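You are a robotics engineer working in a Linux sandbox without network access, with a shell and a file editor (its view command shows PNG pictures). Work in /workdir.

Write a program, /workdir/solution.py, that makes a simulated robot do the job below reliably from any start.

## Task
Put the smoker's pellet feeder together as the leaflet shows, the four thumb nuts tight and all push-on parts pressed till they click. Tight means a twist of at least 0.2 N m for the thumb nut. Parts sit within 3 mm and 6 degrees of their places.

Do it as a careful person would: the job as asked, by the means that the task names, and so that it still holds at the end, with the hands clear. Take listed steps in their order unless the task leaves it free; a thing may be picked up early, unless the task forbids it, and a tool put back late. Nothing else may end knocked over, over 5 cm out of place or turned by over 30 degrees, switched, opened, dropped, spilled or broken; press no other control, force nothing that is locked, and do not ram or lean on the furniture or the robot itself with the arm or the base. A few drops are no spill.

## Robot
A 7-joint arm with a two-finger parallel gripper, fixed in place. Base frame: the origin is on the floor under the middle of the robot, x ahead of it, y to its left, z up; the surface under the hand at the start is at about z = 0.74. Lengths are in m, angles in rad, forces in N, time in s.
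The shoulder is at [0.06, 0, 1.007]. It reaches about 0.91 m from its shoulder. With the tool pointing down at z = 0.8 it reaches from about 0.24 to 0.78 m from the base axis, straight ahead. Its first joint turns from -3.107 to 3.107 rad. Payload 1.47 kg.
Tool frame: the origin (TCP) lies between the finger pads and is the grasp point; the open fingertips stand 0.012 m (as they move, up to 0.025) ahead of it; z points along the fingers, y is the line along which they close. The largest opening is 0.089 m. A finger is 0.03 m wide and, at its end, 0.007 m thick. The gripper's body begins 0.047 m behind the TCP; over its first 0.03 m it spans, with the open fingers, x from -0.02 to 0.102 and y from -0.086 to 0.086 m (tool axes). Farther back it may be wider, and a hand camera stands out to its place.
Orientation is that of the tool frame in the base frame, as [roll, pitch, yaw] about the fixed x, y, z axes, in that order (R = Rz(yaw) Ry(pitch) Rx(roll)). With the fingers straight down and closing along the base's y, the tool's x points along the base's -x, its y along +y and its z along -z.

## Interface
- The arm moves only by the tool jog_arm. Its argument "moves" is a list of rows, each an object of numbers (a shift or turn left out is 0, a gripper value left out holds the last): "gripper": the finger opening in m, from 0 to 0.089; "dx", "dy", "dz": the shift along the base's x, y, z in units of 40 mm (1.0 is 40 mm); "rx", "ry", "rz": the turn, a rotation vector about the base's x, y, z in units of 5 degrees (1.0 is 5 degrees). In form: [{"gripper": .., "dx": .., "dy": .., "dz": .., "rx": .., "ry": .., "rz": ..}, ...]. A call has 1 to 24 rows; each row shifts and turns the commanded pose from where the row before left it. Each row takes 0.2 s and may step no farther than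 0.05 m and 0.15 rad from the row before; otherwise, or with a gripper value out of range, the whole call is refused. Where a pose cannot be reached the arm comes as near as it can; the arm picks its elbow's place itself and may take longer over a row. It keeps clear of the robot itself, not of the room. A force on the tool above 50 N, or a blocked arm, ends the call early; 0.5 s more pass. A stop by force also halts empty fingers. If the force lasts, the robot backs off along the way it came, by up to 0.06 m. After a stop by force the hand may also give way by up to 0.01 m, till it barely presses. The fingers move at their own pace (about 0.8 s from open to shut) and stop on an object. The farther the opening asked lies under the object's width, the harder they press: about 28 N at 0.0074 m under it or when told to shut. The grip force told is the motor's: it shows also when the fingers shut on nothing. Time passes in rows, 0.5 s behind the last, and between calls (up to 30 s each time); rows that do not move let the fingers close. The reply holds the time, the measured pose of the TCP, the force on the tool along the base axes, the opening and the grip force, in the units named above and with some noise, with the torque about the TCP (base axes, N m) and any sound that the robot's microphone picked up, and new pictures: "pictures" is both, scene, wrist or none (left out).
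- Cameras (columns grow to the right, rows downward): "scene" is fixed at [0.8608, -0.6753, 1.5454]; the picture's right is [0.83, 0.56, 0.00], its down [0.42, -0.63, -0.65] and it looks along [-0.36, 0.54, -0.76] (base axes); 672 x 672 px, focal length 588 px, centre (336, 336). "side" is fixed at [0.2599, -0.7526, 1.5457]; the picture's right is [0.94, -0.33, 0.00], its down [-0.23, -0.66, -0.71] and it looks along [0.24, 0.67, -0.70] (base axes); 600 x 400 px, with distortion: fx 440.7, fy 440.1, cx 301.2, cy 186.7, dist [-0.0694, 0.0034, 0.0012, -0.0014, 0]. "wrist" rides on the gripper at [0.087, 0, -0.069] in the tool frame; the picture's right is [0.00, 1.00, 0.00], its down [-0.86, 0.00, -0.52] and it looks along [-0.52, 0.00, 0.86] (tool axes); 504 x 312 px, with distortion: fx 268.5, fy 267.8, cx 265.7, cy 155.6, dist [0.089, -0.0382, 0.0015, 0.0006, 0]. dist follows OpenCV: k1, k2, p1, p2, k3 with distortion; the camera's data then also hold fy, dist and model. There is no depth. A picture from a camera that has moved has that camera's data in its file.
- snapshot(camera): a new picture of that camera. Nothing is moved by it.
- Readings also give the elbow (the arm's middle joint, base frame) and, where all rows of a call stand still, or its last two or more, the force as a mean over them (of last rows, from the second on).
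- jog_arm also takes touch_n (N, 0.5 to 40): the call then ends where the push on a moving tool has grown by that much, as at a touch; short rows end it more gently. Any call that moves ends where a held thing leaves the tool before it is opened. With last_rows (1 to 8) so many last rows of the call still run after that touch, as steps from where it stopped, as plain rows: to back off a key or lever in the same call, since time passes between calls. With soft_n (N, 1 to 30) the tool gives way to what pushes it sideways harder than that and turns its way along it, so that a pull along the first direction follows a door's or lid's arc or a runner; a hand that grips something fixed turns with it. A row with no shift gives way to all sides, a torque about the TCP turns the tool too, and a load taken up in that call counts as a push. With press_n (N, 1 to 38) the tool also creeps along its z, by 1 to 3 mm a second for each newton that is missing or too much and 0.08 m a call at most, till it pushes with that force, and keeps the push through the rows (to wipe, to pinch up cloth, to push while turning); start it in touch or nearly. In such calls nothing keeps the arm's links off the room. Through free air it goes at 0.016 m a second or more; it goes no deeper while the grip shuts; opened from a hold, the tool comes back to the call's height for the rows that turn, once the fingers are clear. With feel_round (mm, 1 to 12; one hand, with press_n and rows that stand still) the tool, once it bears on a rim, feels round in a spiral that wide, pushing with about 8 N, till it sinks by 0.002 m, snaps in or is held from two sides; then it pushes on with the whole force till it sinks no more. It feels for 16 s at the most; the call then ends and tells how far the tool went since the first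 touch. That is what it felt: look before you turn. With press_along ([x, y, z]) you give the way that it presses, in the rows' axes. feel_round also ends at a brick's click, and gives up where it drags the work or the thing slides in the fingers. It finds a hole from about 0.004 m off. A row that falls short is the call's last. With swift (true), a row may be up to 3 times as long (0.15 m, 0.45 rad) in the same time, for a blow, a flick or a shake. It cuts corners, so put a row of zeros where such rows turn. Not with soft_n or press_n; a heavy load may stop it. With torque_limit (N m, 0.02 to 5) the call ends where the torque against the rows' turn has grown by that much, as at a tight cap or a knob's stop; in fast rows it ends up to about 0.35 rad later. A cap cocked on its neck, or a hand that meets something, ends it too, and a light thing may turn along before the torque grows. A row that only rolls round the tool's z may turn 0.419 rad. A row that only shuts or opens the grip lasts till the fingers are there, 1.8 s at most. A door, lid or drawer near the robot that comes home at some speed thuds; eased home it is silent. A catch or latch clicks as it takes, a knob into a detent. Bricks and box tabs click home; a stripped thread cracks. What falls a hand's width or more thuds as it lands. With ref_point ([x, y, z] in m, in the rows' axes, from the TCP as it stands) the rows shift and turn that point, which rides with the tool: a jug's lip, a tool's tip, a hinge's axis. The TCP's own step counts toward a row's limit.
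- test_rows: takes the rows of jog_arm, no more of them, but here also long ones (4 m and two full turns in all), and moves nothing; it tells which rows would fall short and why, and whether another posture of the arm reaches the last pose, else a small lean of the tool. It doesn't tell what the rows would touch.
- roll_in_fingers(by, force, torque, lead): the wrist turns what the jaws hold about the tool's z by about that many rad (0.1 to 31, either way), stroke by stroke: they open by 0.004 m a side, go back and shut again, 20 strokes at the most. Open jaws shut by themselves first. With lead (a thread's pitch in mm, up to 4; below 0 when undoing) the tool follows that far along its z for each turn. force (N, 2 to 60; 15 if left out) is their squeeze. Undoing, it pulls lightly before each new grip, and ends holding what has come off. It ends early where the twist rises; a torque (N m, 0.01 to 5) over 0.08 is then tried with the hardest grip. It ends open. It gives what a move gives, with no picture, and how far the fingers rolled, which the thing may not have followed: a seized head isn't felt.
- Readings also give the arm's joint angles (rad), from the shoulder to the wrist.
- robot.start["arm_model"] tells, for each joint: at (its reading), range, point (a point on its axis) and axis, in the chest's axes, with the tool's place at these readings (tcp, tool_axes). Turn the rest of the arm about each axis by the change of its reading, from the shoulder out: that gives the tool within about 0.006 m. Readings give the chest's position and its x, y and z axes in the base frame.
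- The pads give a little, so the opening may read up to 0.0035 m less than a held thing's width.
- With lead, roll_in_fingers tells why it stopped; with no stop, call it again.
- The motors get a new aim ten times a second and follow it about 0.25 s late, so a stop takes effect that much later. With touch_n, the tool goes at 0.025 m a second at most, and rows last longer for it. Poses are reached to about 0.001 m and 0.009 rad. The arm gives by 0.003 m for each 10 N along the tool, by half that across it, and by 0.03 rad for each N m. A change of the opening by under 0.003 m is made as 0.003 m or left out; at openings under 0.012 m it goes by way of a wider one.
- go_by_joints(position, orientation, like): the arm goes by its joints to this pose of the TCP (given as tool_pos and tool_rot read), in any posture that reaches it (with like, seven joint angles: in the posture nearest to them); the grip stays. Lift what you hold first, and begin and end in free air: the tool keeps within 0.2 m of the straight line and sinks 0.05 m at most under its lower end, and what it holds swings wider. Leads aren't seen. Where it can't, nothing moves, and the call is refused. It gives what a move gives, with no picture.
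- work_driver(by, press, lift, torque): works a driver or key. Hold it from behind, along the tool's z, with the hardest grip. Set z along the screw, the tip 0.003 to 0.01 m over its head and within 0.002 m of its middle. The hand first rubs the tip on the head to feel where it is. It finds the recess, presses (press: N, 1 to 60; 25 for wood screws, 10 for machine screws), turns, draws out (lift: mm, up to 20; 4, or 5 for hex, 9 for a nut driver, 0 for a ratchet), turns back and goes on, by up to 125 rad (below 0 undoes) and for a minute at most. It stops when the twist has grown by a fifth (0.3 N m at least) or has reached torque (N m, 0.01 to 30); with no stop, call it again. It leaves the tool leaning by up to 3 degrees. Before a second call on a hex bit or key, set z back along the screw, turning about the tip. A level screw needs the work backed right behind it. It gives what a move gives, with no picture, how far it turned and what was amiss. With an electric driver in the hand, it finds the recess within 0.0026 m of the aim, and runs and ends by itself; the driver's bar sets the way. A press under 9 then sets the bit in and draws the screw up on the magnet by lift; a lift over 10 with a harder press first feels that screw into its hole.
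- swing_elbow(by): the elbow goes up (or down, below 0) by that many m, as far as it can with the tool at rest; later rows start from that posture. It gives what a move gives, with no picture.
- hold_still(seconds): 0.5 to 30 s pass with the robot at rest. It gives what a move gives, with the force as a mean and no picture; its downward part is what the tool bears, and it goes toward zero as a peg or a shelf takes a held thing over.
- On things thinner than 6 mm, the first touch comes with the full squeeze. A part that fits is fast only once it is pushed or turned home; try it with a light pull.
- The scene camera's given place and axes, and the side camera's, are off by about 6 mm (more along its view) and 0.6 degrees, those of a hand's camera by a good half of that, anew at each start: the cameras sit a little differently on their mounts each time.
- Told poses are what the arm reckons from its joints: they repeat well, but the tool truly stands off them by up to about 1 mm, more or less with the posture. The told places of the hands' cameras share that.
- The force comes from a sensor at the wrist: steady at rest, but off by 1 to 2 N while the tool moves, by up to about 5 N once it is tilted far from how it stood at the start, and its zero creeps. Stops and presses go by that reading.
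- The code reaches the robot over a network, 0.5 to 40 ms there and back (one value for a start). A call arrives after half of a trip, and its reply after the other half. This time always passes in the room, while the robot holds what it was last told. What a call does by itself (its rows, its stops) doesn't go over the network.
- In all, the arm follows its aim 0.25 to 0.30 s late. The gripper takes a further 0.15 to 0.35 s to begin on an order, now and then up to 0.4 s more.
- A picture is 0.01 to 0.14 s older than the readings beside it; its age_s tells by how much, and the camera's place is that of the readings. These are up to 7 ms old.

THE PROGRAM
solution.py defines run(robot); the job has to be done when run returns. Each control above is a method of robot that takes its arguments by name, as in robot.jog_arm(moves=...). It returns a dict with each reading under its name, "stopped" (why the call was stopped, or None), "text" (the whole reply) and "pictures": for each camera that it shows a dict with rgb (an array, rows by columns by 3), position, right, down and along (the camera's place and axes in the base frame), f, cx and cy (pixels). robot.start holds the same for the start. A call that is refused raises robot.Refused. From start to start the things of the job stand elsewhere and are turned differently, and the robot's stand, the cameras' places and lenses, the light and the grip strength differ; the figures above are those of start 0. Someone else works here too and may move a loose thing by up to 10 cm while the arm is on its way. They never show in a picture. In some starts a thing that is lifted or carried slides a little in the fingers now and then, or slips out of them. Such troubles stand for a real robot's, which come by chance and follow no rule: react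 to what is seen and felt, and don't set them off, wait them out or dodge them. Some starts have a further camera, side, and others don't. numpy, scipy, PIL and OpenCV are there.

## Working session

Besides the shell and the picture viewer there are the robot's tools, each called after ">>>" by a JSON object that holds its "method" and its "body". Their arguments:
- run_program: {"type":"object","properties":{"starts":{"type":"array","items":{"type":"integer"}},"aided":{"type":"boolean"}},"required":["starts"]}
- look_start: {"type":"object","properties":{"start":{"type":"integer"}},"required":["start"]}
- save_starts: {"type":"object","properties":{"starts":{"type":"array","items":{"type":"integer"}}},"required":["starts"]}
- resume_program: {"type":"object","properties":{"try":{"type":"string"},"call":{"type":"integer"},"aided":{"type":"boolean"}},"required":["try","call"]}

Start 0 reads:
t: 0.0
tool_pos: [0.4695, -0.1686, 1.0304]
tool_rot: [-3.14, 0.0, -3.141]
ft_force: [0.0, 0.0, 0.0]
wrist_torque: [0.0, 0.0, 0.0]
gripper_width: 0.0888
grip_force: 0.0
joint angles: [-1.021, -0.148, 0.59, 1.991, 0.086, 1.274, 2.681]
elbow: [0.085, 0.015, 1.3031]
chest position: [0.0, 0.0, 1.007]
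chest axes: [[1.0, -0.0002, 0.0], [0.0002, 1.0, 0.0], [0.0, 0.0, 1.0]]
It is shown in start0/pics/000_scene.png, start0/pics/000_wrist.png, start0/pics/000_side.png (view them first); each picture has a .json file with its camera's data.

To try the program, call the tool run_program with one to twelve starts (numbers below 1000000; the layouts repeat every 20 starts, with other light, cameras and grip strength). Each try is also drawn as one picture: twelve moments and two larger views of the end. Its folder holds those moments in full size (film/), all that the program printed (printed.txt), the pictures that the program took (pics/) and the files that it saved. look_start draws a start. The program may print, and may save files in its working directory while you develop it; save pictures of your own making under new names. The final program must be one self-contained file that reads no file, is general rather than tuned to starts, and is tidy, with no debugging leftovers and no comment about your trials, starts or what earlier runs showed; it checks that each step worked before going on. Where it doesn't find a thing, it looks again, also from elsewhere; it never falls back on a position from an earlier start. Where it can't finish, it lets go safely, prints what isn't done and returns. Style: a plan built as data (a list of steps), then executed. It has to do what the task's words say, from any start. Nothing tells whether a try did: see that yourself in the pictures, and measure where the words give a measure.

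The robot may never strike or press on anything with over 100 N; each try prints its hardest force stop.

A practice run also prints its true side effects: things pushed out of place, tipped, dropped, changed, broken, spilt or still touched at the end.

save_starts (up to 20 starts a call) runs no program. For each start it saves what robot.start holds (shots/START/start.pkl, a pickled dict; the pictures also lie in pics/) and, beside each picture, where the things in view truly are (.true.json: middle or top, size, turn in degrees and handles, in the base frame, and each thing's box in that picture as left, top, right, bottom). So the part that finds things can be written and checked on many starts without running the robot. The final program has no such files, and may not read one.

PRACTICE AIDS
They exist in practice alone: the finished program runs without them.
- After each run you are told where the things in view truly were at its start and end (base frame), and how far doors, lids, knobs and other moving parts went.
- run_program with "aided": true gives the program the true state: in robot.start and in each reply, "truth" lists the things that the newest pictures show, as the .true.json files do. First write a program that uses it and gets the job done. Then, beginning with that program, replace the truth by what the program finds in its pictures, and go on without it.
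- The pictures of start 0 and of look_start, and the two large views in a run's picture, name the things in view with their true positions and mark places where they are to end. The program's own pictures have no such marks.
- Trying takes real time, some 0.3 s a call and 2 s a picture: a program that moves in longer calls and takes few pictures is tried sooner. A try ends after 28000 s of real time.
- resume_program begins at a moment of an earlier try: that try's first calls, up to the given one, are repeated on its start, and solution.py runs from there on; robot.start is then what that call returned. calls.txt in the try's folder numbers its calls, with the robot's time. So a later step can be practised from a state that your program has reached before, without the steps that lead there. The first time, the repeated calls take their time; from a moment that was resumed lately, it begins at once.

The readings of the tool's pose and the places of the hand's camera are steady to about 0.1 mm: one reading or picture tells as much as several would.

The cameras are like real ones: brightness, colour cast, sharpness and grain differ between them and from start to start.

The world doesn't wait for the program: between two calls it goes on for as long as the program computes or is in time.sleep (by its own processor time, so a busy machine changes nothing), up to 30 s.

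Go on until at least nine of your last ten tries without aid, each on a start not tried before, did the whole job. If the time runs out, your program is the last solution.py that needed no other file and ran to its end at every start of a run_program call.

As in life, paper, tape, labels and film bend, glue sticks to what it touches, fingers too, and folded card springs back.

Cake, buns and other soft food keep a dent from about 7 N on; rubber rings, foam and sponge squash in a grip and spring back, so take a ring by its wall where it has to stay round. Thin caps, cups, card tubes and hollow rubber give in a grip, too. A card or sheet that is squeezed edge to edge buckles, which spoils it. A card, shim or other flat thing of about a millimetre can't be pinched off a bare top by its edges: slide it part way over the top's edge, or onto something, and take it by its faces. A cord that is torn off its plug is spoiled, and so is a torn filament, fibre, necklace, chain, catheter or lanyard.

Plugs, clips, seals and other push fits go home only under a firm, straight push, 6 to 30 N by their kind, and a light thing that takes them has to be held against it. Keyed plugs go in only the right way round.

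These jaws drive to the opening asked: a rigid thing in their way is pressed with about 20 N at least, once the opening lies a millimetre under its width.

```bash
cd /workdir; ls -laR . | head -50; cat start0/pics/*.json; nproc; free -g; python3 -c "import cv2, scipy, numpy; print(cv2.__version__, scipy.__version__, numpy.__version__)"
```

```text
.:
total 16
drwxr-xr-x  4 agent agent 4096 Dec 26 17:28 .
drwxr-xr-x 22 root  root  4096 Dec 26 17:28 ..
drwxr-xr-x  2 agent agent 4096 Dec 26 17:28 pics
drwxr-xr-x  3 agent agent 4096 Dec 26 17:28 start0

./pics:
total 8
drwxr-xr-x 2 agent agent 4096 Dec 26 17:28 .
drwxr-xr-x 4 agent agent 4096 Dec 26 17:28 ..

./start0:
total 12
drwxr-xr-x 3 agent agent 4096 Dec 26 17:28 .
drwxr-xr-x 4 agent agent 4096 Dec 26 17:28 ..
drwxr-xr-x 2 agent agent 4096 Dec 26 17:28 pics

./start0/pics:
total 1268
drwxr-xr-x 2 agent agent   4096 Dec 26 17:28 .
drwxr-xr-x 3 agent agent   4096 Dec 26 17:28 ..
-rw-r--r-- 1 agent agent    196 Jan  1  1970 000_scene.json
-rw-r--r-- 1 agent agent 743055 Jan  1  1970 000_scene.png
-rw-r--r-- 1 agent agent    278 Jan  1  1970 000_side.json
-rw-r--r-- 1 agent agent 322739 Jan  1  1970 000_side.png
-rw-r--r-- 1 agent agent    275 Jan  1  1970 000_wrist.json
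-rw-r--r-- 1 agent agent 205383 Jan  1  1970 000_wrist.png
{"position": [0.8608, -0.6753, 1.5454], "right": [0.8306, 0.5568, 0.0], "down": [0.4213, -0.6285, -0.6538], "along": [-0.364, 0.543, -0.7567], "f": 588.2, "cx": 336.0, "cy": 336.0, "age_s": 0.093}{"position": [0.2599, -0.7526, 1.5457], "right": [0.9431, -0.3326, 0.0], "down": [-0.2342, -0.6642, -0.7099], "along": [0.2361, 0.6695, -0.7043], "f": 440.7, "cx": 301.2, "cy": 186.7, "fy": 440.1, "dist": [-0.0694, 0.0034, 0.0012, -0.0014, 0], "model": "radial", "age_s": 0.091}{"position": [0.3828, -0.1678, 1.0998], "right": [0.0011, 1.0, -0.0013], "down": [0.8554, -0.0002, 0.5181], "along": [0.5181, -0.0016, -0.8554], "f": 268.5, "cx": 265.7, "cy": 155.6, "fy": 267.8, "dist": [0.089, -0.0382, 0.0015, 0.0006, 0], "model": "radial", "age_s": 0.095}2
               total        used        free      shared  buff/cache   available
Mem:               3           0           3           0           0           3
Swap:              0           0           0
4.12.0 1.16.1 2.3.5
```

View /workdir/start0/pics/000_scene.png

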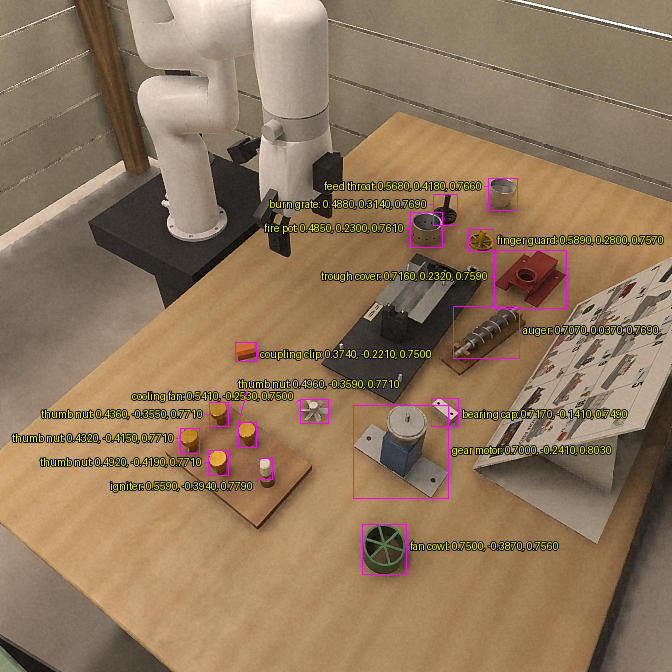

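View /workdir/start0/pics/000_wrist.png

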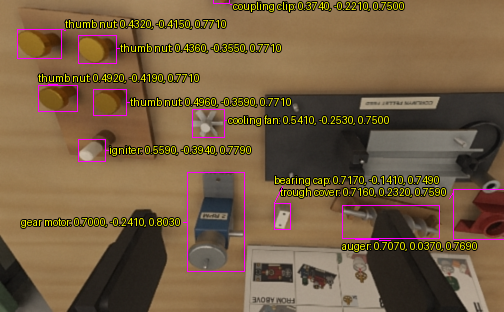

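View /workdir/start0/pics/000_side.png

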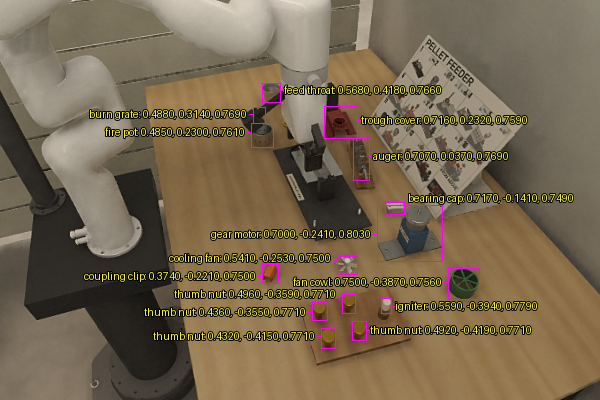

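>>> {"method": "save_starts", "body": {"starts": [0,1,2,3,4,5,6,7,8,9,10,11,12,13,14,15,16,17,18,19]}}

```text
shots/0: start.pkl, pics/000_scene.true.json, pics/000_wrist.true.json, pics/000_side.true.json
shots/1: start.pkl, pics/000_scene.true.json, pics/000_wrist.true.json, pics/000_side.true.json
shots/2: start.pkl, pics/000_scene.true.json, pics/000_wrist.true.json, pics/000_side.true.json
shots/3: start.pkl, pics/000_scene.true.json, pics/000_wrist.true.json, pics/000_side.true.json
shots/4: start.pkl, pics/000_scene.true.json, pics/000_wrist.true.json, pics/000_side.true.json
shots/5: start.pkl, pics/000_scene.true.json, pics/000_wrist.true.json, pics/000_side.true.json
shots/6: start.pkl, pics/000_scene.true.json, pics/000_wrist.true.json, pics/000_side.true.json
shots/7: start.pkl, pics/000_scene.true.json, pics/000_wrist.true.json, pics/000_side.true.json
shots/8: start.pkl, pics/000_scene.true.json, pics/000_wrist.true.json, pics/000_side.true.json
shots/9: start.pkl, pics/000_scene.true.json, pics/000_wrist.true.json, pics/000_side.true.json
shots/10: start.pkl, pics/000_scene.true.json, pics/000_wrist.true.json, pics/000_side.true.json
shots/11: start.pkl, pics/000_scene.true.json, pics/000_wrist.true.json, pics/000_side.true.json
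shots/12: start.pkl, pics/000_scene.true.json, pics/000_wrist.true.json, pics/000_side.true.json
shots/13: start.pkl, pics/000_scene.true.json, pics/000_wrist.true.json, pics/000_side.true.json
shots/14: start.pkl, pics/000_scene.true.json, pics/000_wrist.true.json, pics/000_side.true.json
shots/15: start.pkl, pics/000_scene.true.json, pics/000_wrist.true.json, pics/000_side.true.json
shots/16: start.pkl, pics/000_scene.true.json, pics/000_wrist.true.json, pics/000_side.true.json
shots/17: start.pkl, pics/000_scene.true.json, pics/000_wrist.true.json, pics/000_side.true.json
shots/18: start.pkl, pics/000_scene.true.json, pics/000_wrist.true.json, pics/000_side.true.json
shots/19: start.pkl, pics/000_scene.true.json, pics/000_wrist.true.json, pics/000_side.true.json
```

```bash
cd /workdir; ls -la shots/0 shots/0/pics; cat shots/0/pics/000_scene.true.json; python3 -c "
import pickle
s=pickle.load(open('shots/0/start.pkl','rb'))
for k,v in s.items():
    if k=='pictures':
        for c,p in v.items():
            print(c,{a:(b.shape if hasattr(b,'shape') and b.ndim>1 else b) for a,b in p.items()})
    else: print(k,v)
"
```

```text
shots/0:
total 2504
drwxr-xr-x  3 agent agent    4096 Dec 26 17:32 .
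drwxr-xr-x 22 agent agent    4096 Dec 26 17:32 ..
drwxr-xr-x  2 agent agent    4096 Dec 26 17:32 pics
-rw-r--r--  1 agent agent 2549773 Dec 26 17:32 start.pkl

shots/0/pics:
total 1264
drwxr-xr-x 2 agent agent   4096 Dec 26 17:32 .
drwxr-xr-x 3 agent agent   4096 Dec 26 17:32 ..
-rw-r--r-- 1 agent agent    196 Jan  1  1970 000_scene.json
-rw-r--r-- 1 agent agent 756456 Jan  1  1970 000_scene.png
-rw-r--r-- 1 agent agent   2759 Jan  1  1970 000_scene.true.json
-rw-r--r-- 1 agent agent    278 Jan  1  1970 000_side.json
-rw-r--r-- 1 agent agent 307564 Jan  1  1970 000_side.png
-rw-r--r-- 1 agent agent   2729 Jan  1  1970 000_side.true.json
-rw-r--r-- 1 agent agent    275 Jan  1  1970 000_wrist.json
-rw-r--r-- 1 agent agent 190344 Jan  1  1970 000_wrist.png
-rw-r--r-- 1 agent agent   2598 Jan  1  1970 000_wrist.true.json
{"time_s": 0.0, "things": [{"name": "fire pot", "centre": [0.485, 0.23, 0.761], "size": [0.06, 0.06, 0.042], "yaw": -118.0, "tilt": 0, "foot_top_z": [0.74, 0.782], "box": [410, 212, 442, 247]}, {"name": "burn grate", "centre": [0.488, 0.314, 0.769], "size": [0.052, 0.052, 0.058], "yaw": -87.0, "tilt": 0, "foot_top_z": [0.74, 0.798], "box": [433, 194, 457, 225]}, {"name": "auger", "centre": [0.707, 0.037, 0.769], "size": [0.166, 0.032, 0.032], "yaw": -105.0, "tilt": 11, "foot_top_z": [0.75, 0.788], "box": [453, 306, 519, 358]}, {"name": "trough cover", "centre": [0.716, 0.232, 0.759], "size": [0.116, 0.094, 0.038], "yaw": -97.0, "tilt": 0, "foot_top_z": [0.74, 0.778], "box": [494, 250, 566, 308]}, {"name": "feed throat", "centre": [0.568, 0.418, 0.766], "size": [0.058, 0.058, 0.052], "yaw": -64.0, "tilt": 0, "foot_top_z": [0.74, 0.792], "box": [488, 178, 517, 210]}, {"name": "finger guard", "centre": [0.589, 0.28, 0.757], "size": [0.051, 0.051, 0.034], "yaw":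 -79.0, "tilt": 0, "foot_top_z": [0.74, 0.774], "box": [468, 229, 493, 251]}, {"name": "gear motor", "centre": [0.7, -0.241, 0.803], "size": [0.075, 0.14, 0.126], "yaw": -94.0, "tilt": 0, "foot_top_z": [0.74, 0.866], "box": [353, 405, 448, 498]}, {"name": "igniter", "centre": [0.559, -0.394, 0.779], "size": [0.016, 0.016, 0.054], "yaw": -94.0, "tilt": 0, "foot_top_z": [0.752, 0.806], "box": [259, 458, 272, 479]}, {"name": "bearing cap", "centre": [0.717, -0.141, 0.749], "size": [0.018, 0.04, 0.018], "yaw": -103.0, "tilt": 0, "foot_top_z": [0.74, 0.758], "box": [431, 398, 458, 426]}, {"name": "coupling clip", "centre": [0.374, -0.221, 0.75], "size": [0.032, 0.022, 0.02], "yaw": -127.0, "tilt": 0, "foot_top_z": [0.74, 0.76], "box": [235, 342, 256, 361]}, {"name": "cooling fan", "centre": [0.541, -0.253, 0.75], "size": [0.045, 0.043, 0.02], "yaw": -89.0, "tilt": 0, "foot_top_z": [0.74, 0.76], "box": [300, 399, 328, 423]}, {"name": "fan cowl", "centre": [0.75, -0.387, 0.756], "size": [0.056, 0.056, 0.032], "yaw": -104.0, "tilt": 0, "foot_top_z": [0.74, 0.772], "box": [362, 524, 406, 574]}, {"name": "thumb nut", "centre": [0.436, -0.355, 0.771], "size": [0.026, 0.026, 0.038], "yaw": -94.0, "tilt": 0, "foot_top_z": [0.752, 0.79], "box": [209, 402, 228, 426]}, {"name": "thumb nut", "centre": [0.432, -0.415, 0.771], "size": [0.026, 0.026, 0.038], "yaw": -94.0, "tilt": 0, "foot_top_z": [0.752, 0.79], "box": [180, 428, 199, 453]}, {"name": "thumb nut", "centre": [0.496, -0.359, 0.771], "size": [0.026, 0.026, 0.038], "yaw": -94.0, "tilt": 0, "foot_top_z": [0.752, 0.79], "box": [238, 422, 256, 447]}, {"name": "thumb nut", "centre": [0.492, -0.419, 0.771], "size": [0.026, 0.026, 0.038], "yaw": -94.0, "tilt": 0, "foot_top_z": [0.752, 0.79], "box": [208, 450, 228, 475]}]}stopped None
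text t: 0.0
tool_pos: [0.4695, -0.1686, 1.0304]
tool_rot: [-3.14, 0.0, -3.141]
ft_force: [0.0, 0.0, 0.0]
wrist_torque: [0.0, 0.0, 0.0]
gripper_width: 0.0888
grip_force: 0.0
joint angles: [-1.021, -0.148, 0.59, 1.991, 0.086, 1.274, 2.681]
elbow: [0.085, 0.015, 1.3031]
chest position: [0.0, 0.0, 1.007]
chest axes: [[1.0, -0.0002, 0.0], [0.0002, 1.0, 0.0], [0.0, 0.0, 1.0]]
t 0.0
tool_pos [0.4695, -0.1686, 1.0304]
tool_rot [-3.14, 0.0, -3.141]
ft_force [0.0, 0.0, 0.0]
wrist_torque [0.0, 0.0, 0.0]
gripper_width 0.0888
grip_force 0.0
joint angles [-1.021, -0.148, 0.59, 1.991, 0.086, 1.274, 2.681]
elbow [0.085, 0.015, 1.3031]
chest position [0.0, 0.0, 1.007]
chest axes [[1.0, -0.0002, 0.0], [0.0002, 1.0, 0.0], [0.0, 0.0, 1.0]]
scene {'position': array([ 0.8608, -0.6753,  1.5454]), 'right': array([0.8306, 0.5568, 0.    ]), 'down': array([ 0.4213, -0.6285, -0.6538]), 'along': array([-0.364 ,  0.543 , -0.7567]), 'f': 588.2, 'cx': 336.0, 'cy': 336.0, 'age_s': 0.093, 'rgb': (672, 672, 3)}
wrist {'position': array([ 0.3828, -0.1678,  1.0998]), 'right': array([ 0.0011,  1.    , -0.0013]), 'down': array([ 8.554e-01, -2.000e-04,  5.181e-01]), 'along': array([ 0.5181, -0.0016, -0.8554]), 'f': 268.5, 'cx': 265.7, 'cy': 155.6, 'fy': 267.8, 'dist': array([ 0.089 , -0.0382,  0.0015,  0.0006,  0.    ]), 'model': 'radial', 'age_s': 0.095, 'rgb': (312, 504, 3)}
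side {'position': array([ 0.2599, -0.7526,  1.5457]), 'right': array([ 0.9431, -0.3326,  0.    ]), 'down': array([-0.2342, -0.6642, -0.7099]), 'along': array([ 0.2361,  0.6695, -0.7043]), 'f': 440.7, 'cx': 301.2, 'cy': 186.7, 'fy': 440.1, 'dist': array([-0.0694,  0.0034,  0.0012, -0.0014,  0.    ]), 'model': 'radial', 'age_s': 0.091, 'rgb': (400, 600, 3)}
arm_model {'at': [-1.02084, -0.14783, 0.58992, 1.9909, 0.085, 1.27426, 2.68117], 'range': [[-3.05433, 3.05433], [-2.02458, 2.05949], [-3.05433, 3.05433], [-0.05236, 3.15905], [-3.05433, 3.05433], [-1.65806, 3.10669], [-3.05433, 3.05433]], 'point': [[0.06, 0.0, 0.0], [0.06, 0.0, 0.0], [0.0374, 0.0368, 0.2898], [0.0849, 0.0153, 0.2962], [0.4014, -0.1345, 0.2702], [0.4014, -0.1345, 0.2702], [0.4695, -0.1684, 0.1732]], 'axis': [[0.0, 0.0, 1.0], [0.8525, 0.5227, 0.0], [-0.077, 0.1256, 0.9891], [0.4209, 0.9034, -0.082], [0.8566, -0.4255, -0.2917], [0.4447, 0.8957, -0.0008], [0.0001, -0.001, -1.0]], 'slides': [False, False, False, False, False, False, False], 'tcp': [0.4695, -0.1686, 0.0234], 'tool_axes': [[-1.0, 0.0004, -0.0001], [0.0004, 1.0, -0.001], [0.0001, -0.001, -1.0]]}
```

```bash
cd /workdir; python3 -c "
import cv2, numpy as np
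for j in range(5):
    ims=[cv2.imread(f'shots/{i}/pics/000_scene.png') for i in range(4*j,4*j+4)]
    print([im.shape for im in ims])
    cv2.imwrite(f'/tmp/m{j}.png',np.vstack([np.hstack(ims[:2]),np.hstack(ims[2:])]))
"
```

```text
[(672, 672, 3), (672, 672, 3), (672, 672, 3), (672, 672, 3)]
[(672, 672, 3), (672, 672, 3), (672, 672, 3), (672, 672, 3)]
[(672, 672, 3), (672, 672, 3), (672, 672, 3), (672, 672, 3)]
[(672, 672, 3), (672, 672, 3), (672, 672, 3), (672, 672, 3)]
[(672, 672, 3), (672, 672, 3), (672, 672, 3), (672, 672, 3)]
```

View /tmp/m0.png

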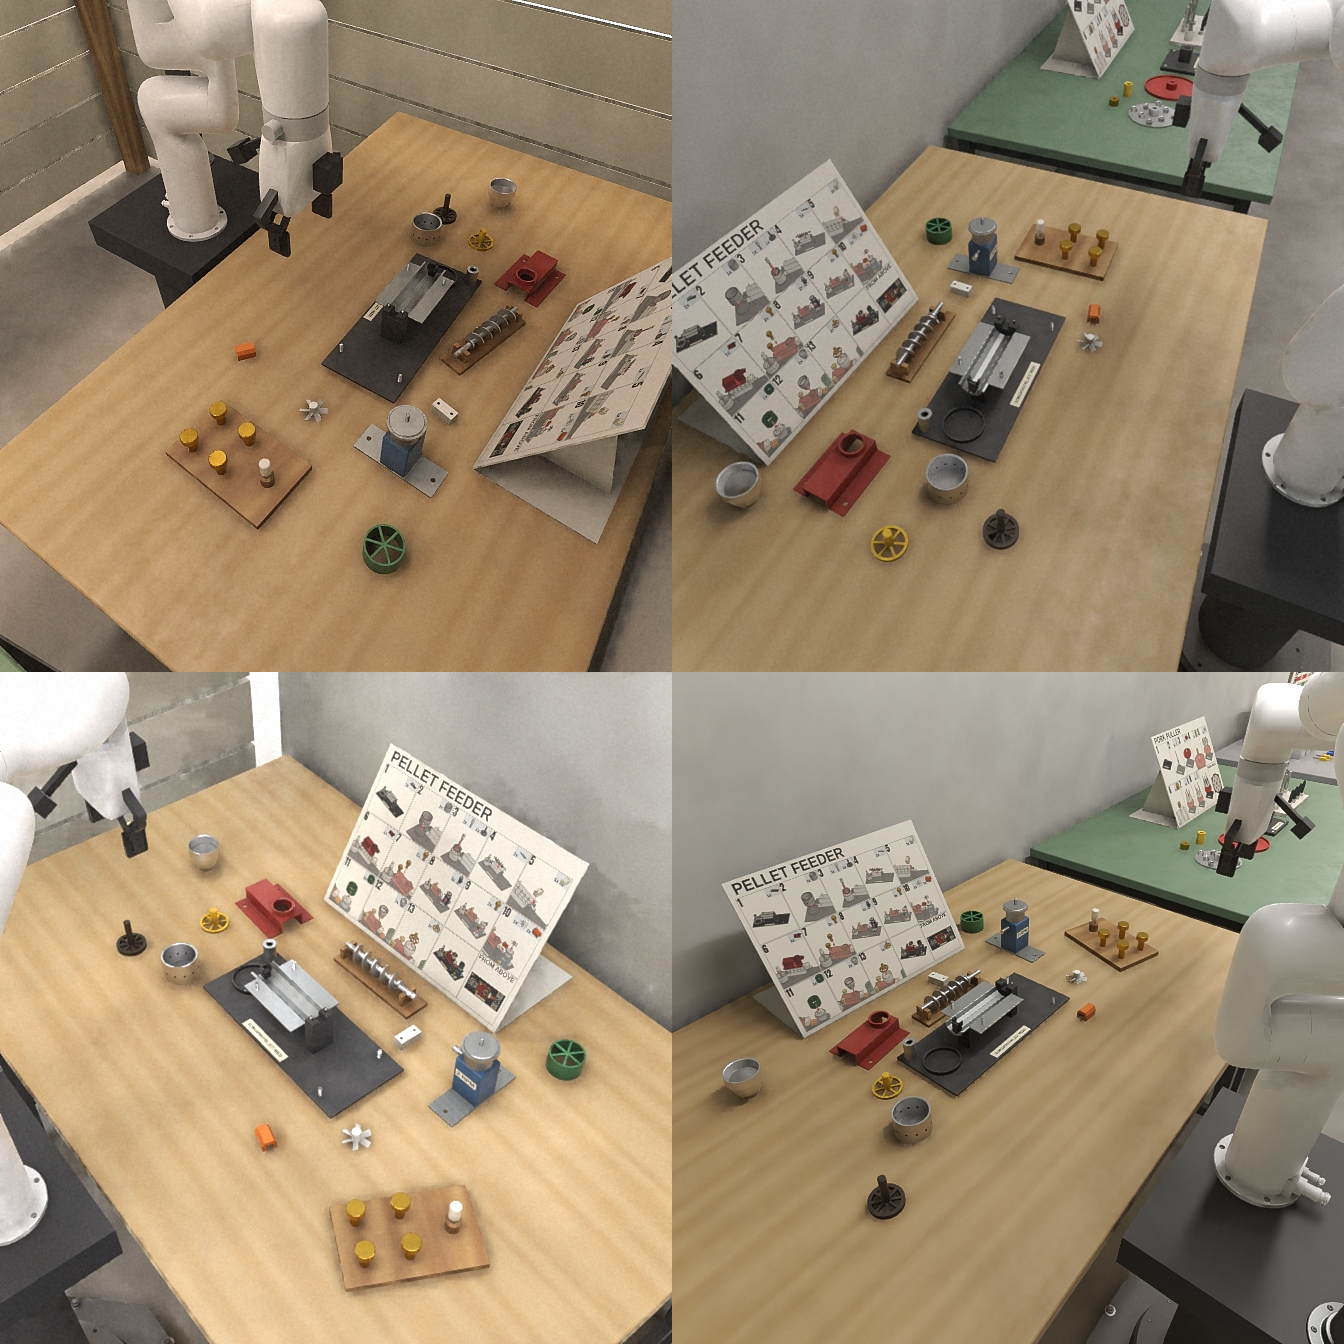

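View /tmp/m1.png

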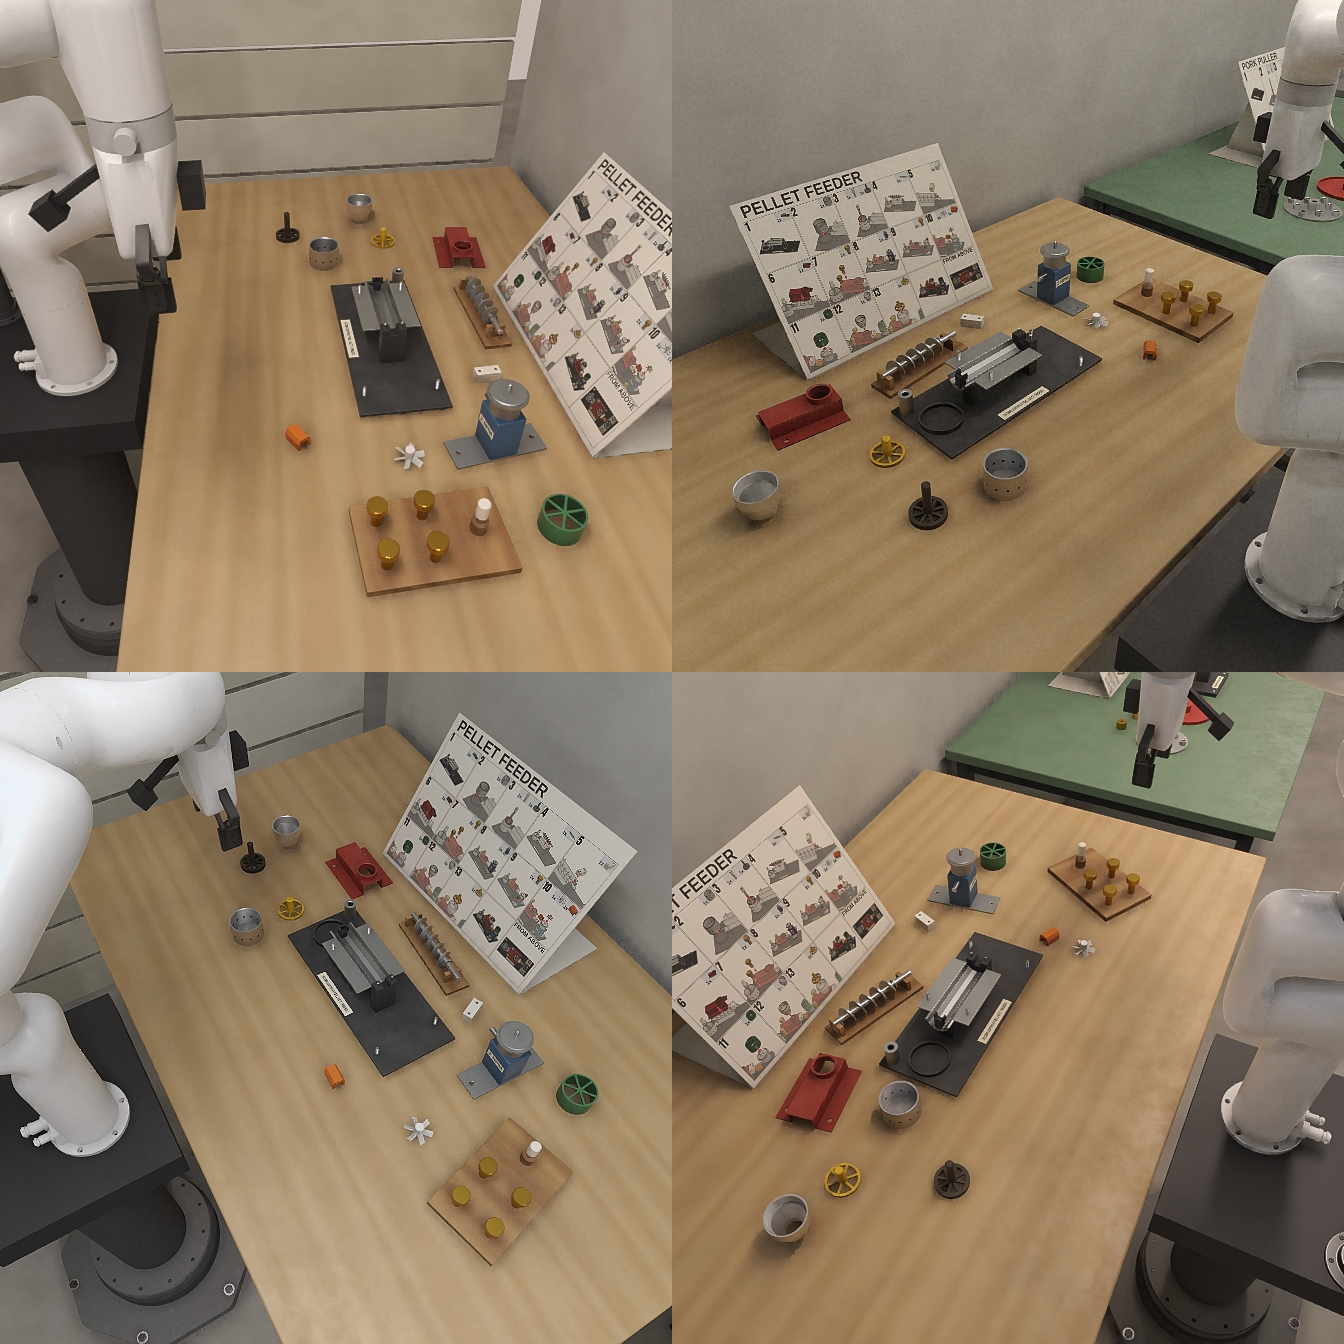

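```bash
cd /workdir; python3 -c "
import json,pickle,numpy as np
from collections import defaultdict
D=defaultdict(list)
for i in range(20):
    s=pickle.load(open(f'shots/{i}/start.pkl','rb'))
    print(i,s['tool_pos'],s['tool_rot'],list(s['pictures']),s['pictures']['scene']['position'],s['pictures']['scene']['f'],s['pictures']['wrist']['f'],s['pictures']['wrist']['rgb'].shape)
    t=json.load(open(f'shots/{i}/pics/000_scene.true.json'))['things']
    for a in t: D[a['name']].append((i,a['centre'],a['yaw'],a['size'],a['foot_top_z']))
for k,v in D.items():
    c=np.array([x[1] for x in v]); y=np.array([x[2] for x in v]); print(k,len(v),c.min(0),c.max(0),y.min(),y.max(),set(tuple(x[3]) for x in v))
"
```

```text
0 [0.4695, -0.1686, 1.0304] [-3.14, 0.0, -3.141] ['scene', 'wrist', 'side'] [ 0.8608 -0.6753  1.5454] 588.2 268.5 (312, 504, 3)
1 [0.3375, -0.3055, 1.0133] [3.141, 0.0, -3.14] ['scene', 'wrist', 'side'] [0.2875 0.6467 1.5673] 627.6 268.5 (312, 504, 3)
2 [0.4147, 0.1827, 1.0986] [-3.141, 0.0, 3.141] ['scene', 'wrist', 'side'] [ 0.0066 -0.7904  1.8523] 923.2 268.5 (312, 504, 3)
3 [0.3163, -0.4119, 1.0098] [3.142, 0.0, 3.141] ['scene', 'wrist', 'side'] [0.0524 0.6146 1.4216] 557.8 268.5 (312, 504, 3)
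4 [0.2671, -0.2384, 1.0699] [-3.141, 0.0, 3.142] ['scene', 'wrist', 'side'] [ 0.3719 -0.8116  1.4461] 633.2 268.5 (312, 504, 3)
5 [0.3435, -0.3744, 1.0228] [3.141, 0.0, -3.141] ['scene', 'wrist', 'side'] [-0.0642  0.6148  1.438 ] 691.3 268.5 (312, 504, 3)
6 [0.4134, 0.1837, 1.047] [-3.141, 0.002, -3.138] ['scene', 'wrist', 'side'] [ 0.2139 -0.535   1.6753] 631.5 268.5 (312, 504, 3)
7 [0.3998, -0.3542, 1.0589] [3.14, 0.0, -3.142] ['scene', 'wrist', 'side'] [0.1906 0.6215 1.6244] 654.0 268.5 (312, 504, 3)
8 [0.4335, -0.2417, 1.0461] [-3.141, 0.0, -3.14] ['scene', 'wrist', 'side'] [0.1041 0.6615 1.4467] 604.4 268.5 (312, 504, 3)
9 [0.3017, -0.3452, 1.0894] [3.14, 0.0, 3.14] ['scene', 'wrist', 'side'] [0.1545 0.6716 1.5725] 676.3 268.5 (312, 504, 3)
10 [0.3332, -0.3877, 1.0704] [-3.141, 0.0, 3.14] ['scene', 'wrist', 'side'] [0.0873 0.5923 1.5198] 646.5 268.5 (312, 504, 3)
11 [0.3251, -0.268, 1.0267] [-3.141, 0.0, 3.141] ['scene', 'wrist', 'side'] [0.2401 0.5509 1.6174] 630.3 268.5 (312, 504, 3)
12 [0.4037, -0.2263, 1.0521] [-3.141, 0.0, 3.142] ['scene', 'wrist', 'side'] [0.2552 0.6243 1.6202] 686.9 268.5 (312, 504, 3)
13 [0.2637, -0.3029, 1.0269] [3.141, 0.0, 3.141] ['scene', 'wrist', 'side'] [0.0938 0.5845 1.6122] 663.8 268.5 (312, 504, 3)
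14 [0.4582, -0.0664, 1.059] [-3.141, 0.0, -3.142] ['scene', 'wrist', 'side'] [-0.0489 -0.6433  1.4346] 752.4 268.5 (312, 504, 3)
15 [0.3827, -0.0835, 1.0988] [-3.14, 0.0, 3.14] ['scene', 'wrist', 'side'] [ 0.2389 -0.6109  1.6517] 695.1 268.5 (312, 504, 3)
16 [0.456, -0.0812, 1.0114] [-3.141, 0.0, 3.142] ['scene', 'wrist', 'side'] [ 0.1612 -0.7378  1.449 ] 618.5 268.5 (312, 504, 3)
17 [0.2077, -0.316, 1.0305] [3.14, 0.001, 3.142] ['scene', 'wrist', 'side'] [ 0.0824 -0.6989  1.9918] 831.3 268.5 (312, 504, 3)
18 [0.4568, -0.0749, 1.0961] [-3.142, 0.0, -3.142] ['scene', 'wrist', 'side'] [0.3084 0.6629 1.6148] 651.5 268.5 (312, 504, 3)
19 [0.4556, -0.0818, 1.0217] [3.142, 0.0, 3.141] ['scene', 'wrist', 'side'] [ 0.1533 -0.6486  1.5829] 609.9 268.5 (312, 504, 3)
fire pot 20 [0.385 0.114 0.761] [0.573 0.262 0.761] -130.0 -58.0 {(0.06, 0.06, 0.042)}
burn grate 20 [0.403 0.231 0.769] [0.599 0.391 0.769] -123.0 -59.0 {(0.052, 0.052, 0.058)}
auger 20 [ 0.684 -0.021  0.769] [0.758 0.082 0.769] -114.0 -81.0 {(0.166, 0.032, 0.032)}
trough cover 20 [0.696 0.167 0.759] [0.778 0.282 0.759] -100.0 -74.0 {(0.116, 0.094, 0.038)}
feed throat 20 [0.568 0.36  0.766] [0.811 0.448 0.766] -124.0 -64.0 {(0.058, 0.058, 0.052)}
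finger guard 20 [0.477 0.226 0.757] [0.63  0.36  0.757] -127.0 -62.0 {(0.051, 0.051, 0.034)}
gear motor 20 [ 0.675 -0.255  0.803] [ 0.72  -0.23   0.803] -102.0 -81.0 {(0.075, 0.14, 0.126)}
igniter 20 [ 0.51  -0.439  0.779] [ 0.637 -0.359  0.779] -120.0 -64.0 {(0.016, 0.016, 0.054)}
bearing cap 20 [ 0.686 -0.171  0.749] [ 0.77  -0.047  0.749] -115.0 -51.0 {(0.018, 0.04, 0.018)}
coupling clip 20 [ 0.374 -0.267  0.75 ] [ 0.506 -0.13   0.75 ] -127.0 -54.0 {(0.032, 0.022, 0.02)}
cooling fan 20 [ 0.438 -0.276  0.75 ] [ 0.594 -0.125  0.75 ] -125.0 -51.0 {(0.045, 0.043, 0.02)}
fan cowl 20 [ 0.704 -0.418  0.756] [ 0.854 -0.266  0.756] -126.0 -57.0 {(0.056, 0.056, 0.032)}
thumb nut 80 [ 0.385 -0.468  0.771] [ 0.588 -0.325  0.771] -120.0 -64.0 {(0.026, 0.026, 0.038)}
```

```bash
mkdir -p /workdir/dev; cd /workdir/dev; cat > cam.py <<'EOF'
import numpy as np, cv2, json, pickle
class Cam:
    def __init__(s,p):
        s.rgb=p.get('rgb'); s.pos=np.array(p['position'],float)
        R=np.array([p['right'],p['down'],p['along']],float)
        u,_,vt=np.linalg.svd(R); s.R=u@vt
        s.K=np.array([[p['f'],0,p['cx']],[0,p.get('fy',p['f']),p['cy']],[0,0,1]],float)
        s.dist=np.array(p.get('dist',[0]*5),float)
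    def proj(s,P):
        P=np.asarray(P,float); q=(P-s.pos)@s.R.T
        x=q[...,0]/q[...,2]; y=q[...,1]/q[...,2]; r2=x*x+y*y
        k1,k2,p1,p2,k3=s.dist
        g=1+k1*r2+k2*r2*r2+k3*r2**3
        xd=x*g+2*p1*x*y+p2*(r2+2*x*x); yd=y*g+p1*(r2+2*y*y)+2*p2*x*y
        return np.stack([s.K[0,0]*xd+s.K[0,2],s.K[1,1]*yd+s.K[1,2]],-1)
    def ray(s,uv):
        uv=np.asarray(uv,float); n=cv2.undistortPointsIter(uv.reshape(-1,1,2),s.K,s.dist,None,None,(3,30,1e-9)).reshape(-1,2)
        d=np.c_[n,np.ones(len(n))]@s.R
        return d.reshape(uv.shape[:-1]+(3,))
    def onz(s,uv,z):
        d=s.ray(uv); return s.pos+d*((z-s.pos[2])/d[...,2])[...,None]
def tri(cams,uvs):
    A=np.zeros((3,3));b=np.zeros(3)
    for c,uv in zip(cams,uvs):
        d=c.ray(uv); d/=np.linalg.norm(d); M=np.eye(3)-np.outer(d,d); A+=M; b+=M@c.pos
    return np.linalg.solve(A,b)
def load(png):
    p=json.load(open(png[:-4]+'.json')); p['rgb']=cv2.imread(png)[...,::-1].copy(); return Cam(p)
EOF
python3 -c "
from cam import *
c=load('../shots/0/pics/000_side.png'); d=load('../shots/0/pics/000_scene.png')
print(c.onz([[435,207],[370,116]],0.742)); print(d.onz([[476,468]],0.742))
c=load('../shots/2/pics/000_scene.png'); B=c.onz([[325,928-672],[497,1031-672]],0.742); print(B, np.linalg.norm(B[0]-B[1]))
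e=(B[1]-B[0]); e/=np.linalg.norm(e)
for b,uv in zip(B,[[390,744-672],[589,864-672]]):
    r=c.ray(uv); t=((b-c.pos)@e)/(r@e); print(c.pos+t*r)
"
```

```text
[[ 0.82007662 -0.16721822  0.742     ]
 [ 0.83482313  0.23484919  0.742     ]]
[[ 0.79696803 -0.19994612  0.742     ]]
[[ 0.73452294  0.14289276  0.742     ]
 [ 0.79875283 -0.21331892  0.742     ]] 0.36195612193414245
[0.89392016 0.17163428 1.0309682 ]
[ 0.99203703 -0.1784671   0.95732645]
```

```bash
cd /workdir; cat > dev/lib0.py <<'EOF'
import numpy as np, cv2, pickle
from scipy.spatial.transform import Rotation as Rot
DOWN=np.diag([-1.,1,-1])
def Rz(a): return Rot.from_euler('z',a,degrees=True).as_matrix()
def Ry(a): return Rot.from_euler('y',a,degrees=True).as_matrix()
def Rx(a): return Rot.from_euler('x',a,degrees=True).as_matrix()
class Arm:
    def __init__(s,robot):
        s.r=robot; s.last=robot.start
    @property
    def pos(s): return np.array(s.last['tool_pos'])
    @property
    def R(s): return Rot.from_euler('xyz',s.last['tool_rot']).as_matrix()
    def jog(s,rows,**k):
        s.last=s.r.jog_arm(moves=rows,**k); return s.last
    def move(s,p,R=None,step=0.04,grip=None,**k):
        R=s.R if R is None else R
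        d=np.array(p)-s.pos; w=Rot.from_matrix(R@s.R.T).as_rotvec()
        n=int(max(1,np.ceil(np.linalg.norm(d)/step),np.ceil(np.linalg.norm(w)/0.13)))
        row=dict(zip(['dx','dy','dz','rx','ry','rz'],[float(x) for x in np.r_[d/n/0.04,np.degrees(w)/n/5]]))
        if grip is not None: row['gripper']=grip
        while n>0:
            m=min(n,24); n-=m
            s.jog([dict(row) for _ in range(m)],**k)
            if s.last['stopped']: print('STOP',s.last['stopped']); break
        return s.last
    def snap(s,cam='wrist'):
        r=s.r.snapshot(camera=cam); return r['pictures'][cam]
CAMP=np.array([0.087,0,-0.069])
EOF
cat dev/lib0.py > solution.py; cat >> solution.py <<'EOF'
def run(robot):
    a=Arm(robot)
    print(robot.start.keys())
    r=a.move([0.6,0,1.05],Ry(-19)@DOWN); print(r['text'])
    print(r.keys())
    s=robot.snapshot(camera='wrist'); print(s['text'], s.keys())
    for y in (-0.1,0.1):
        a.move([0.68,y,1.02],Ry(-19)@DOWN); print(a.last['text']); a.snap()
EOF
```

```text
(no output)
```

>>> {"method": "run_program", "body": {"starts": [0], "aided": true}}

```text
start 0: the program ran to its end; ended at 6 s after 6 calls; force stops 0; side effects: none; picture: runs/002_start0/film.png
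truly, at the start (base frame, m): fire pot middle [0.485, 0.23, 0.761], turned -118.0 degrees; burn grate middle [0.488, 0.314, 0.769], turned -87.0 degrees; auger middle [0.707, 0.037, 0.769], turned -105.0 degrees; trough cover middle [0.716, 0.232, 0.759], turned -97.0 degrees; feed throat middle [0.568, 0.418, 0.766], turned -64.0 degrees; finger guard middle [0.589, 0.28, 0.757], turned -79.0 degrees; gear motor middle [0.7, -0.241, 0.803], turned -94.0 degrees; igniter middle [0.559, -0.394, 0.779], turned -94.0 degrees; bearing cap middle [0.717, -0.141, 0.749], turned -103.0 degrees; coupling clip middle [0.374, -0.221, 0.75], turned -127.0 degrees; cooling fan middle [0.541, -0.253, 0.75], turned -89.0 degrees; fan cowl middle [0.75, -0.387, 0.756], turned -104.0 degrees; thumb nut middle [0.436, -0.355, 0.771], turned -94.0 degrees; thumb nut middle [0.432, -0.415, 0.771], turned -94.0 degrees; thumb nut middle [0.496, -0.359, 0.771], turned -94.0 degrees; thumb nut middle [0.492, -0.419, 0.771], turned -94.0 degrees
truly, at the end (base frame, m): fire pot middle [0.485, 0.23, 0.761], turned -118.0 degrees; burn grate middle [0.488, 0.314, 0.769], turned -87.0 degrees; auger middle [0.707, 0.037, 0.769], turned -105.0 degrees; trough cover middle [0.716, 0.232, 0.759], turned -97.0 degrees; feed throat middle [0.568, 0.418, 0.766], turned -64.0 degrees; finger guard middle [0.589, 0.28, 0.757], turned -79.0 degrees; gear motor middle [0.7, -0.241, 0.803], turned -94.0 degrees; igniter middle [0.559, -0.394, 0.779], turned -94.0 degrees; bearing cap middle [0.717, -0.141, 0.749], turned -103.0 degrees; coupling clip middle [0.374, -0.221, 0.75], turned -127.0 degrees; cooling fan middle [0.541, -0.253, 0.75], turned -89.0 degrees; fan cowl middle [0.75, -0.387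, 0.756], turned -104.0 degrees; thumb nut middle [0.436, -0.355, 0.771], turned -94.0 degrees; thumb nut middle [0.432, -0.415, 0.771], turned -94.0 degrees; thumb nut middle [0.496, -0.359, 0.771], turned -94.0 degrees; thumb nut middle [0.492, -0.419, 0.771], turned -94.0 degrees
dict_keys(['stopped', 'text', 't', 'tool_pos', 'tool_rot', 'ft_force', 'wrist_torque', 'gripper_width', 'grip_force', 'joint angles', 'elbow', 'chest position', 'chest axes', 'truth', 'pictures', 'arm_model'])
t: 1.9
tool_pos: [0.6004, -0.0002, 1.0505]
tool_rot: [3.14, 0.332, 3.14]
ft_force: [-0.6, -0.3, -0.3]
wrist_torque: [0.04, -0.1, 0.02]
gripper_width: 0.0888
grip_force: 0.0
joint angles: [-1.087, -0.089, 1.052, 1.958, 0.11, 0.899, 3.065]
elbow: [0.0999, 0.0212, 1.3008]
joints allow a turn about the tool's z of: [0.524, -6.109]
chest position: [0.0, 0.0, 1.007]
chest axes: [[1.0, 0.0, 0.0], [0.0, 1.0, 0.0], [0.0, 0.0, 1.0]]
dict_keys(['stopped', 'text', 't', 'tool_pos', 'tool_rot', 'ft_force', 'wrist_torque', 'gripper_width', 'grip_force', 'joint angles', 'elbow', "joints allow a turn about the tool's z of", 'chest position', 'chest axes', 'truth', 'pictures'])
taken dict_keys(['stopped', 'text', 'taken', 'truth', 'pictures'])
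t: 4.5
tool_pos: [0.6795, -0.0992, 1.0206]
tool_rot: [3.14, 0.332, 3.141]
ft_force: [-0.7, -0.4, -0.1]
wrist_torque: [0.07, -0.11, 0.02]
gripper_width: 0.0888
grip_force: 0.0
joint angles: [-2.44, -0.487, 2.046, 1.625, 0.62, 1.018, 2.604]
elbow: [0.2109, 0.0658, 1.2547]
joints allow a turn about the tool's z of: [0.524, -5.934]
chest position: [0.0, 0.0, 1.007]
chest axes: [[1.0, 0.0, 0.0], [0.0, 1.0, 0.0], [0.0, 0.0, 1.0]]
t: 6.1
tool_pos: [0.6806, 0.0984, 1.0202]
tool_rot: [-3.141, 0.332, 3.138]
ft_force: [-0.7, -0.5, -0.5]
wrist_torque: [0.04, -0.13, 0.03]
gripper_width: 0.0888
grip_force: 0.1
joint angles: [-2.03, -0.552, 1.95, 1.628, 0.586, 1.0, 2.958]
elbow: [0.1791, 0.1309, 1.247]
joints allow a turn about the tool's z of: [0.175, -6.283]
chest position: [0.0, -0.0001, 1.007]
chest axes: [[1.0, 0.0, 0.0], [0.0, 1.0, 0.0001], [0.0, -0.0001, 1.0]]
```

```bash
cd /workdir; ls -R runs/002_start0; cat runs/002_start0/calls.txt; cat runs/002_start0/pics/*wrist.json; python3 -c "
import cv2,glob,numpy as np
f=sorted(glob.glob('runs/002_start0/pics/*wrist.png')); print(f)
ims=[cv2.resize(cv2.imread(x)[::-1,::-1],None,fx=1.5,fy=1.5,interpolation=cv2.INTER_CUBIC) for x in f[-3:]]
cv2.imwrite('/tmp/a.png',np.vstack(ims))"
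```

```text
runs/002_start0:
calls.txt
film
film.png
pics
printed.txt
solution.py

runs/002_start0/film:
00_0s.png
01_0s.png
02_0s.png
03_6s.png
04_6s.png
05_6s.png
06_6s.png
07_6s.png
08_6s.png
09_6s.png
10_6s.png
11_6s.png

runs/002_start0/pics:
000_scene.json
000_scene.png
000_side.json
000_side.png
000_wrist.json
000_wrist.png
002_wrist.json
002_wrist.png
004_wrist.json
004_wrist.png
007_wrist.json
007_wrist.png
1 1.9 s jog_arm
2 2.0 s snapshot
3 4.5 s jog_arm
4 4.5 s snapshot
5 6.1 s jog_arm
6 6.1 s snapshot
{"position": [0.3828, -0.1678, 1.0998], "right": [0.0011, 1.0, -0.0013], "down": [0.8554, -0.0002, 0.5181], "along": [0.5181, -0.0016, -0.8554], "f": 268.5, "cx": 265.7, "cy": 155.6, "fy": 267.8, "dist": [0.089, -0.0382, 0.0015, 0.0006, 0], "model": "radial", "age_s": 0.095}{"position": [0.4959, 0.0009, 1.0877], "right": [0.0004, 1.0, 0.0016], "down": [0.6405, -0.0015, 0.7681], "along": [0.7681, 0.0008, -0.6404], "f": 268.5, "cx": 265.7, "cy": 155.6, "fy": 267.8, "dist": [0.089, -0.0382, 0.0015, 0.0006, 0], "model": "radial", "age_s": 0.098}{"position": [0.5749, -0.0985, 1.0582], "right": [0.0007, 1.0, 0.0018], "down": [0.6406, -0.0019, 0.7679], "along": [0.7679, 0.0006, -0.6406], "f": 268.5, "cx": 265.7, "cy": 155.6, "fy": 267.8, "dist": [0.089, -0.0382, 0.0015, 0.0006, 0], "model": "radial", "age_s": 0.107}{"position": [0.5755, 0.1004, 1.0571], "right": [0.0016, 1.0, 0.0004], "down": [0.6401, -0.0013, 0.7682], "along": [0.7682, -0.001, -0.6401], "f": 268.5, "cx": 265.7, "cy": 155.6, "fy": 267.8, "dist": [0.089, -0.0382, 0.0015, 0.0006, 0], "model": "radial", "age_s": 0.098}['runs/002_start0/pics/000_wrist.png', 'runs/002_start0/pics/002_wrist.png', 'runs/002_start0/pics/004_wrist.png', 'runs/002_start0/pics/007_wrist.png']
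```

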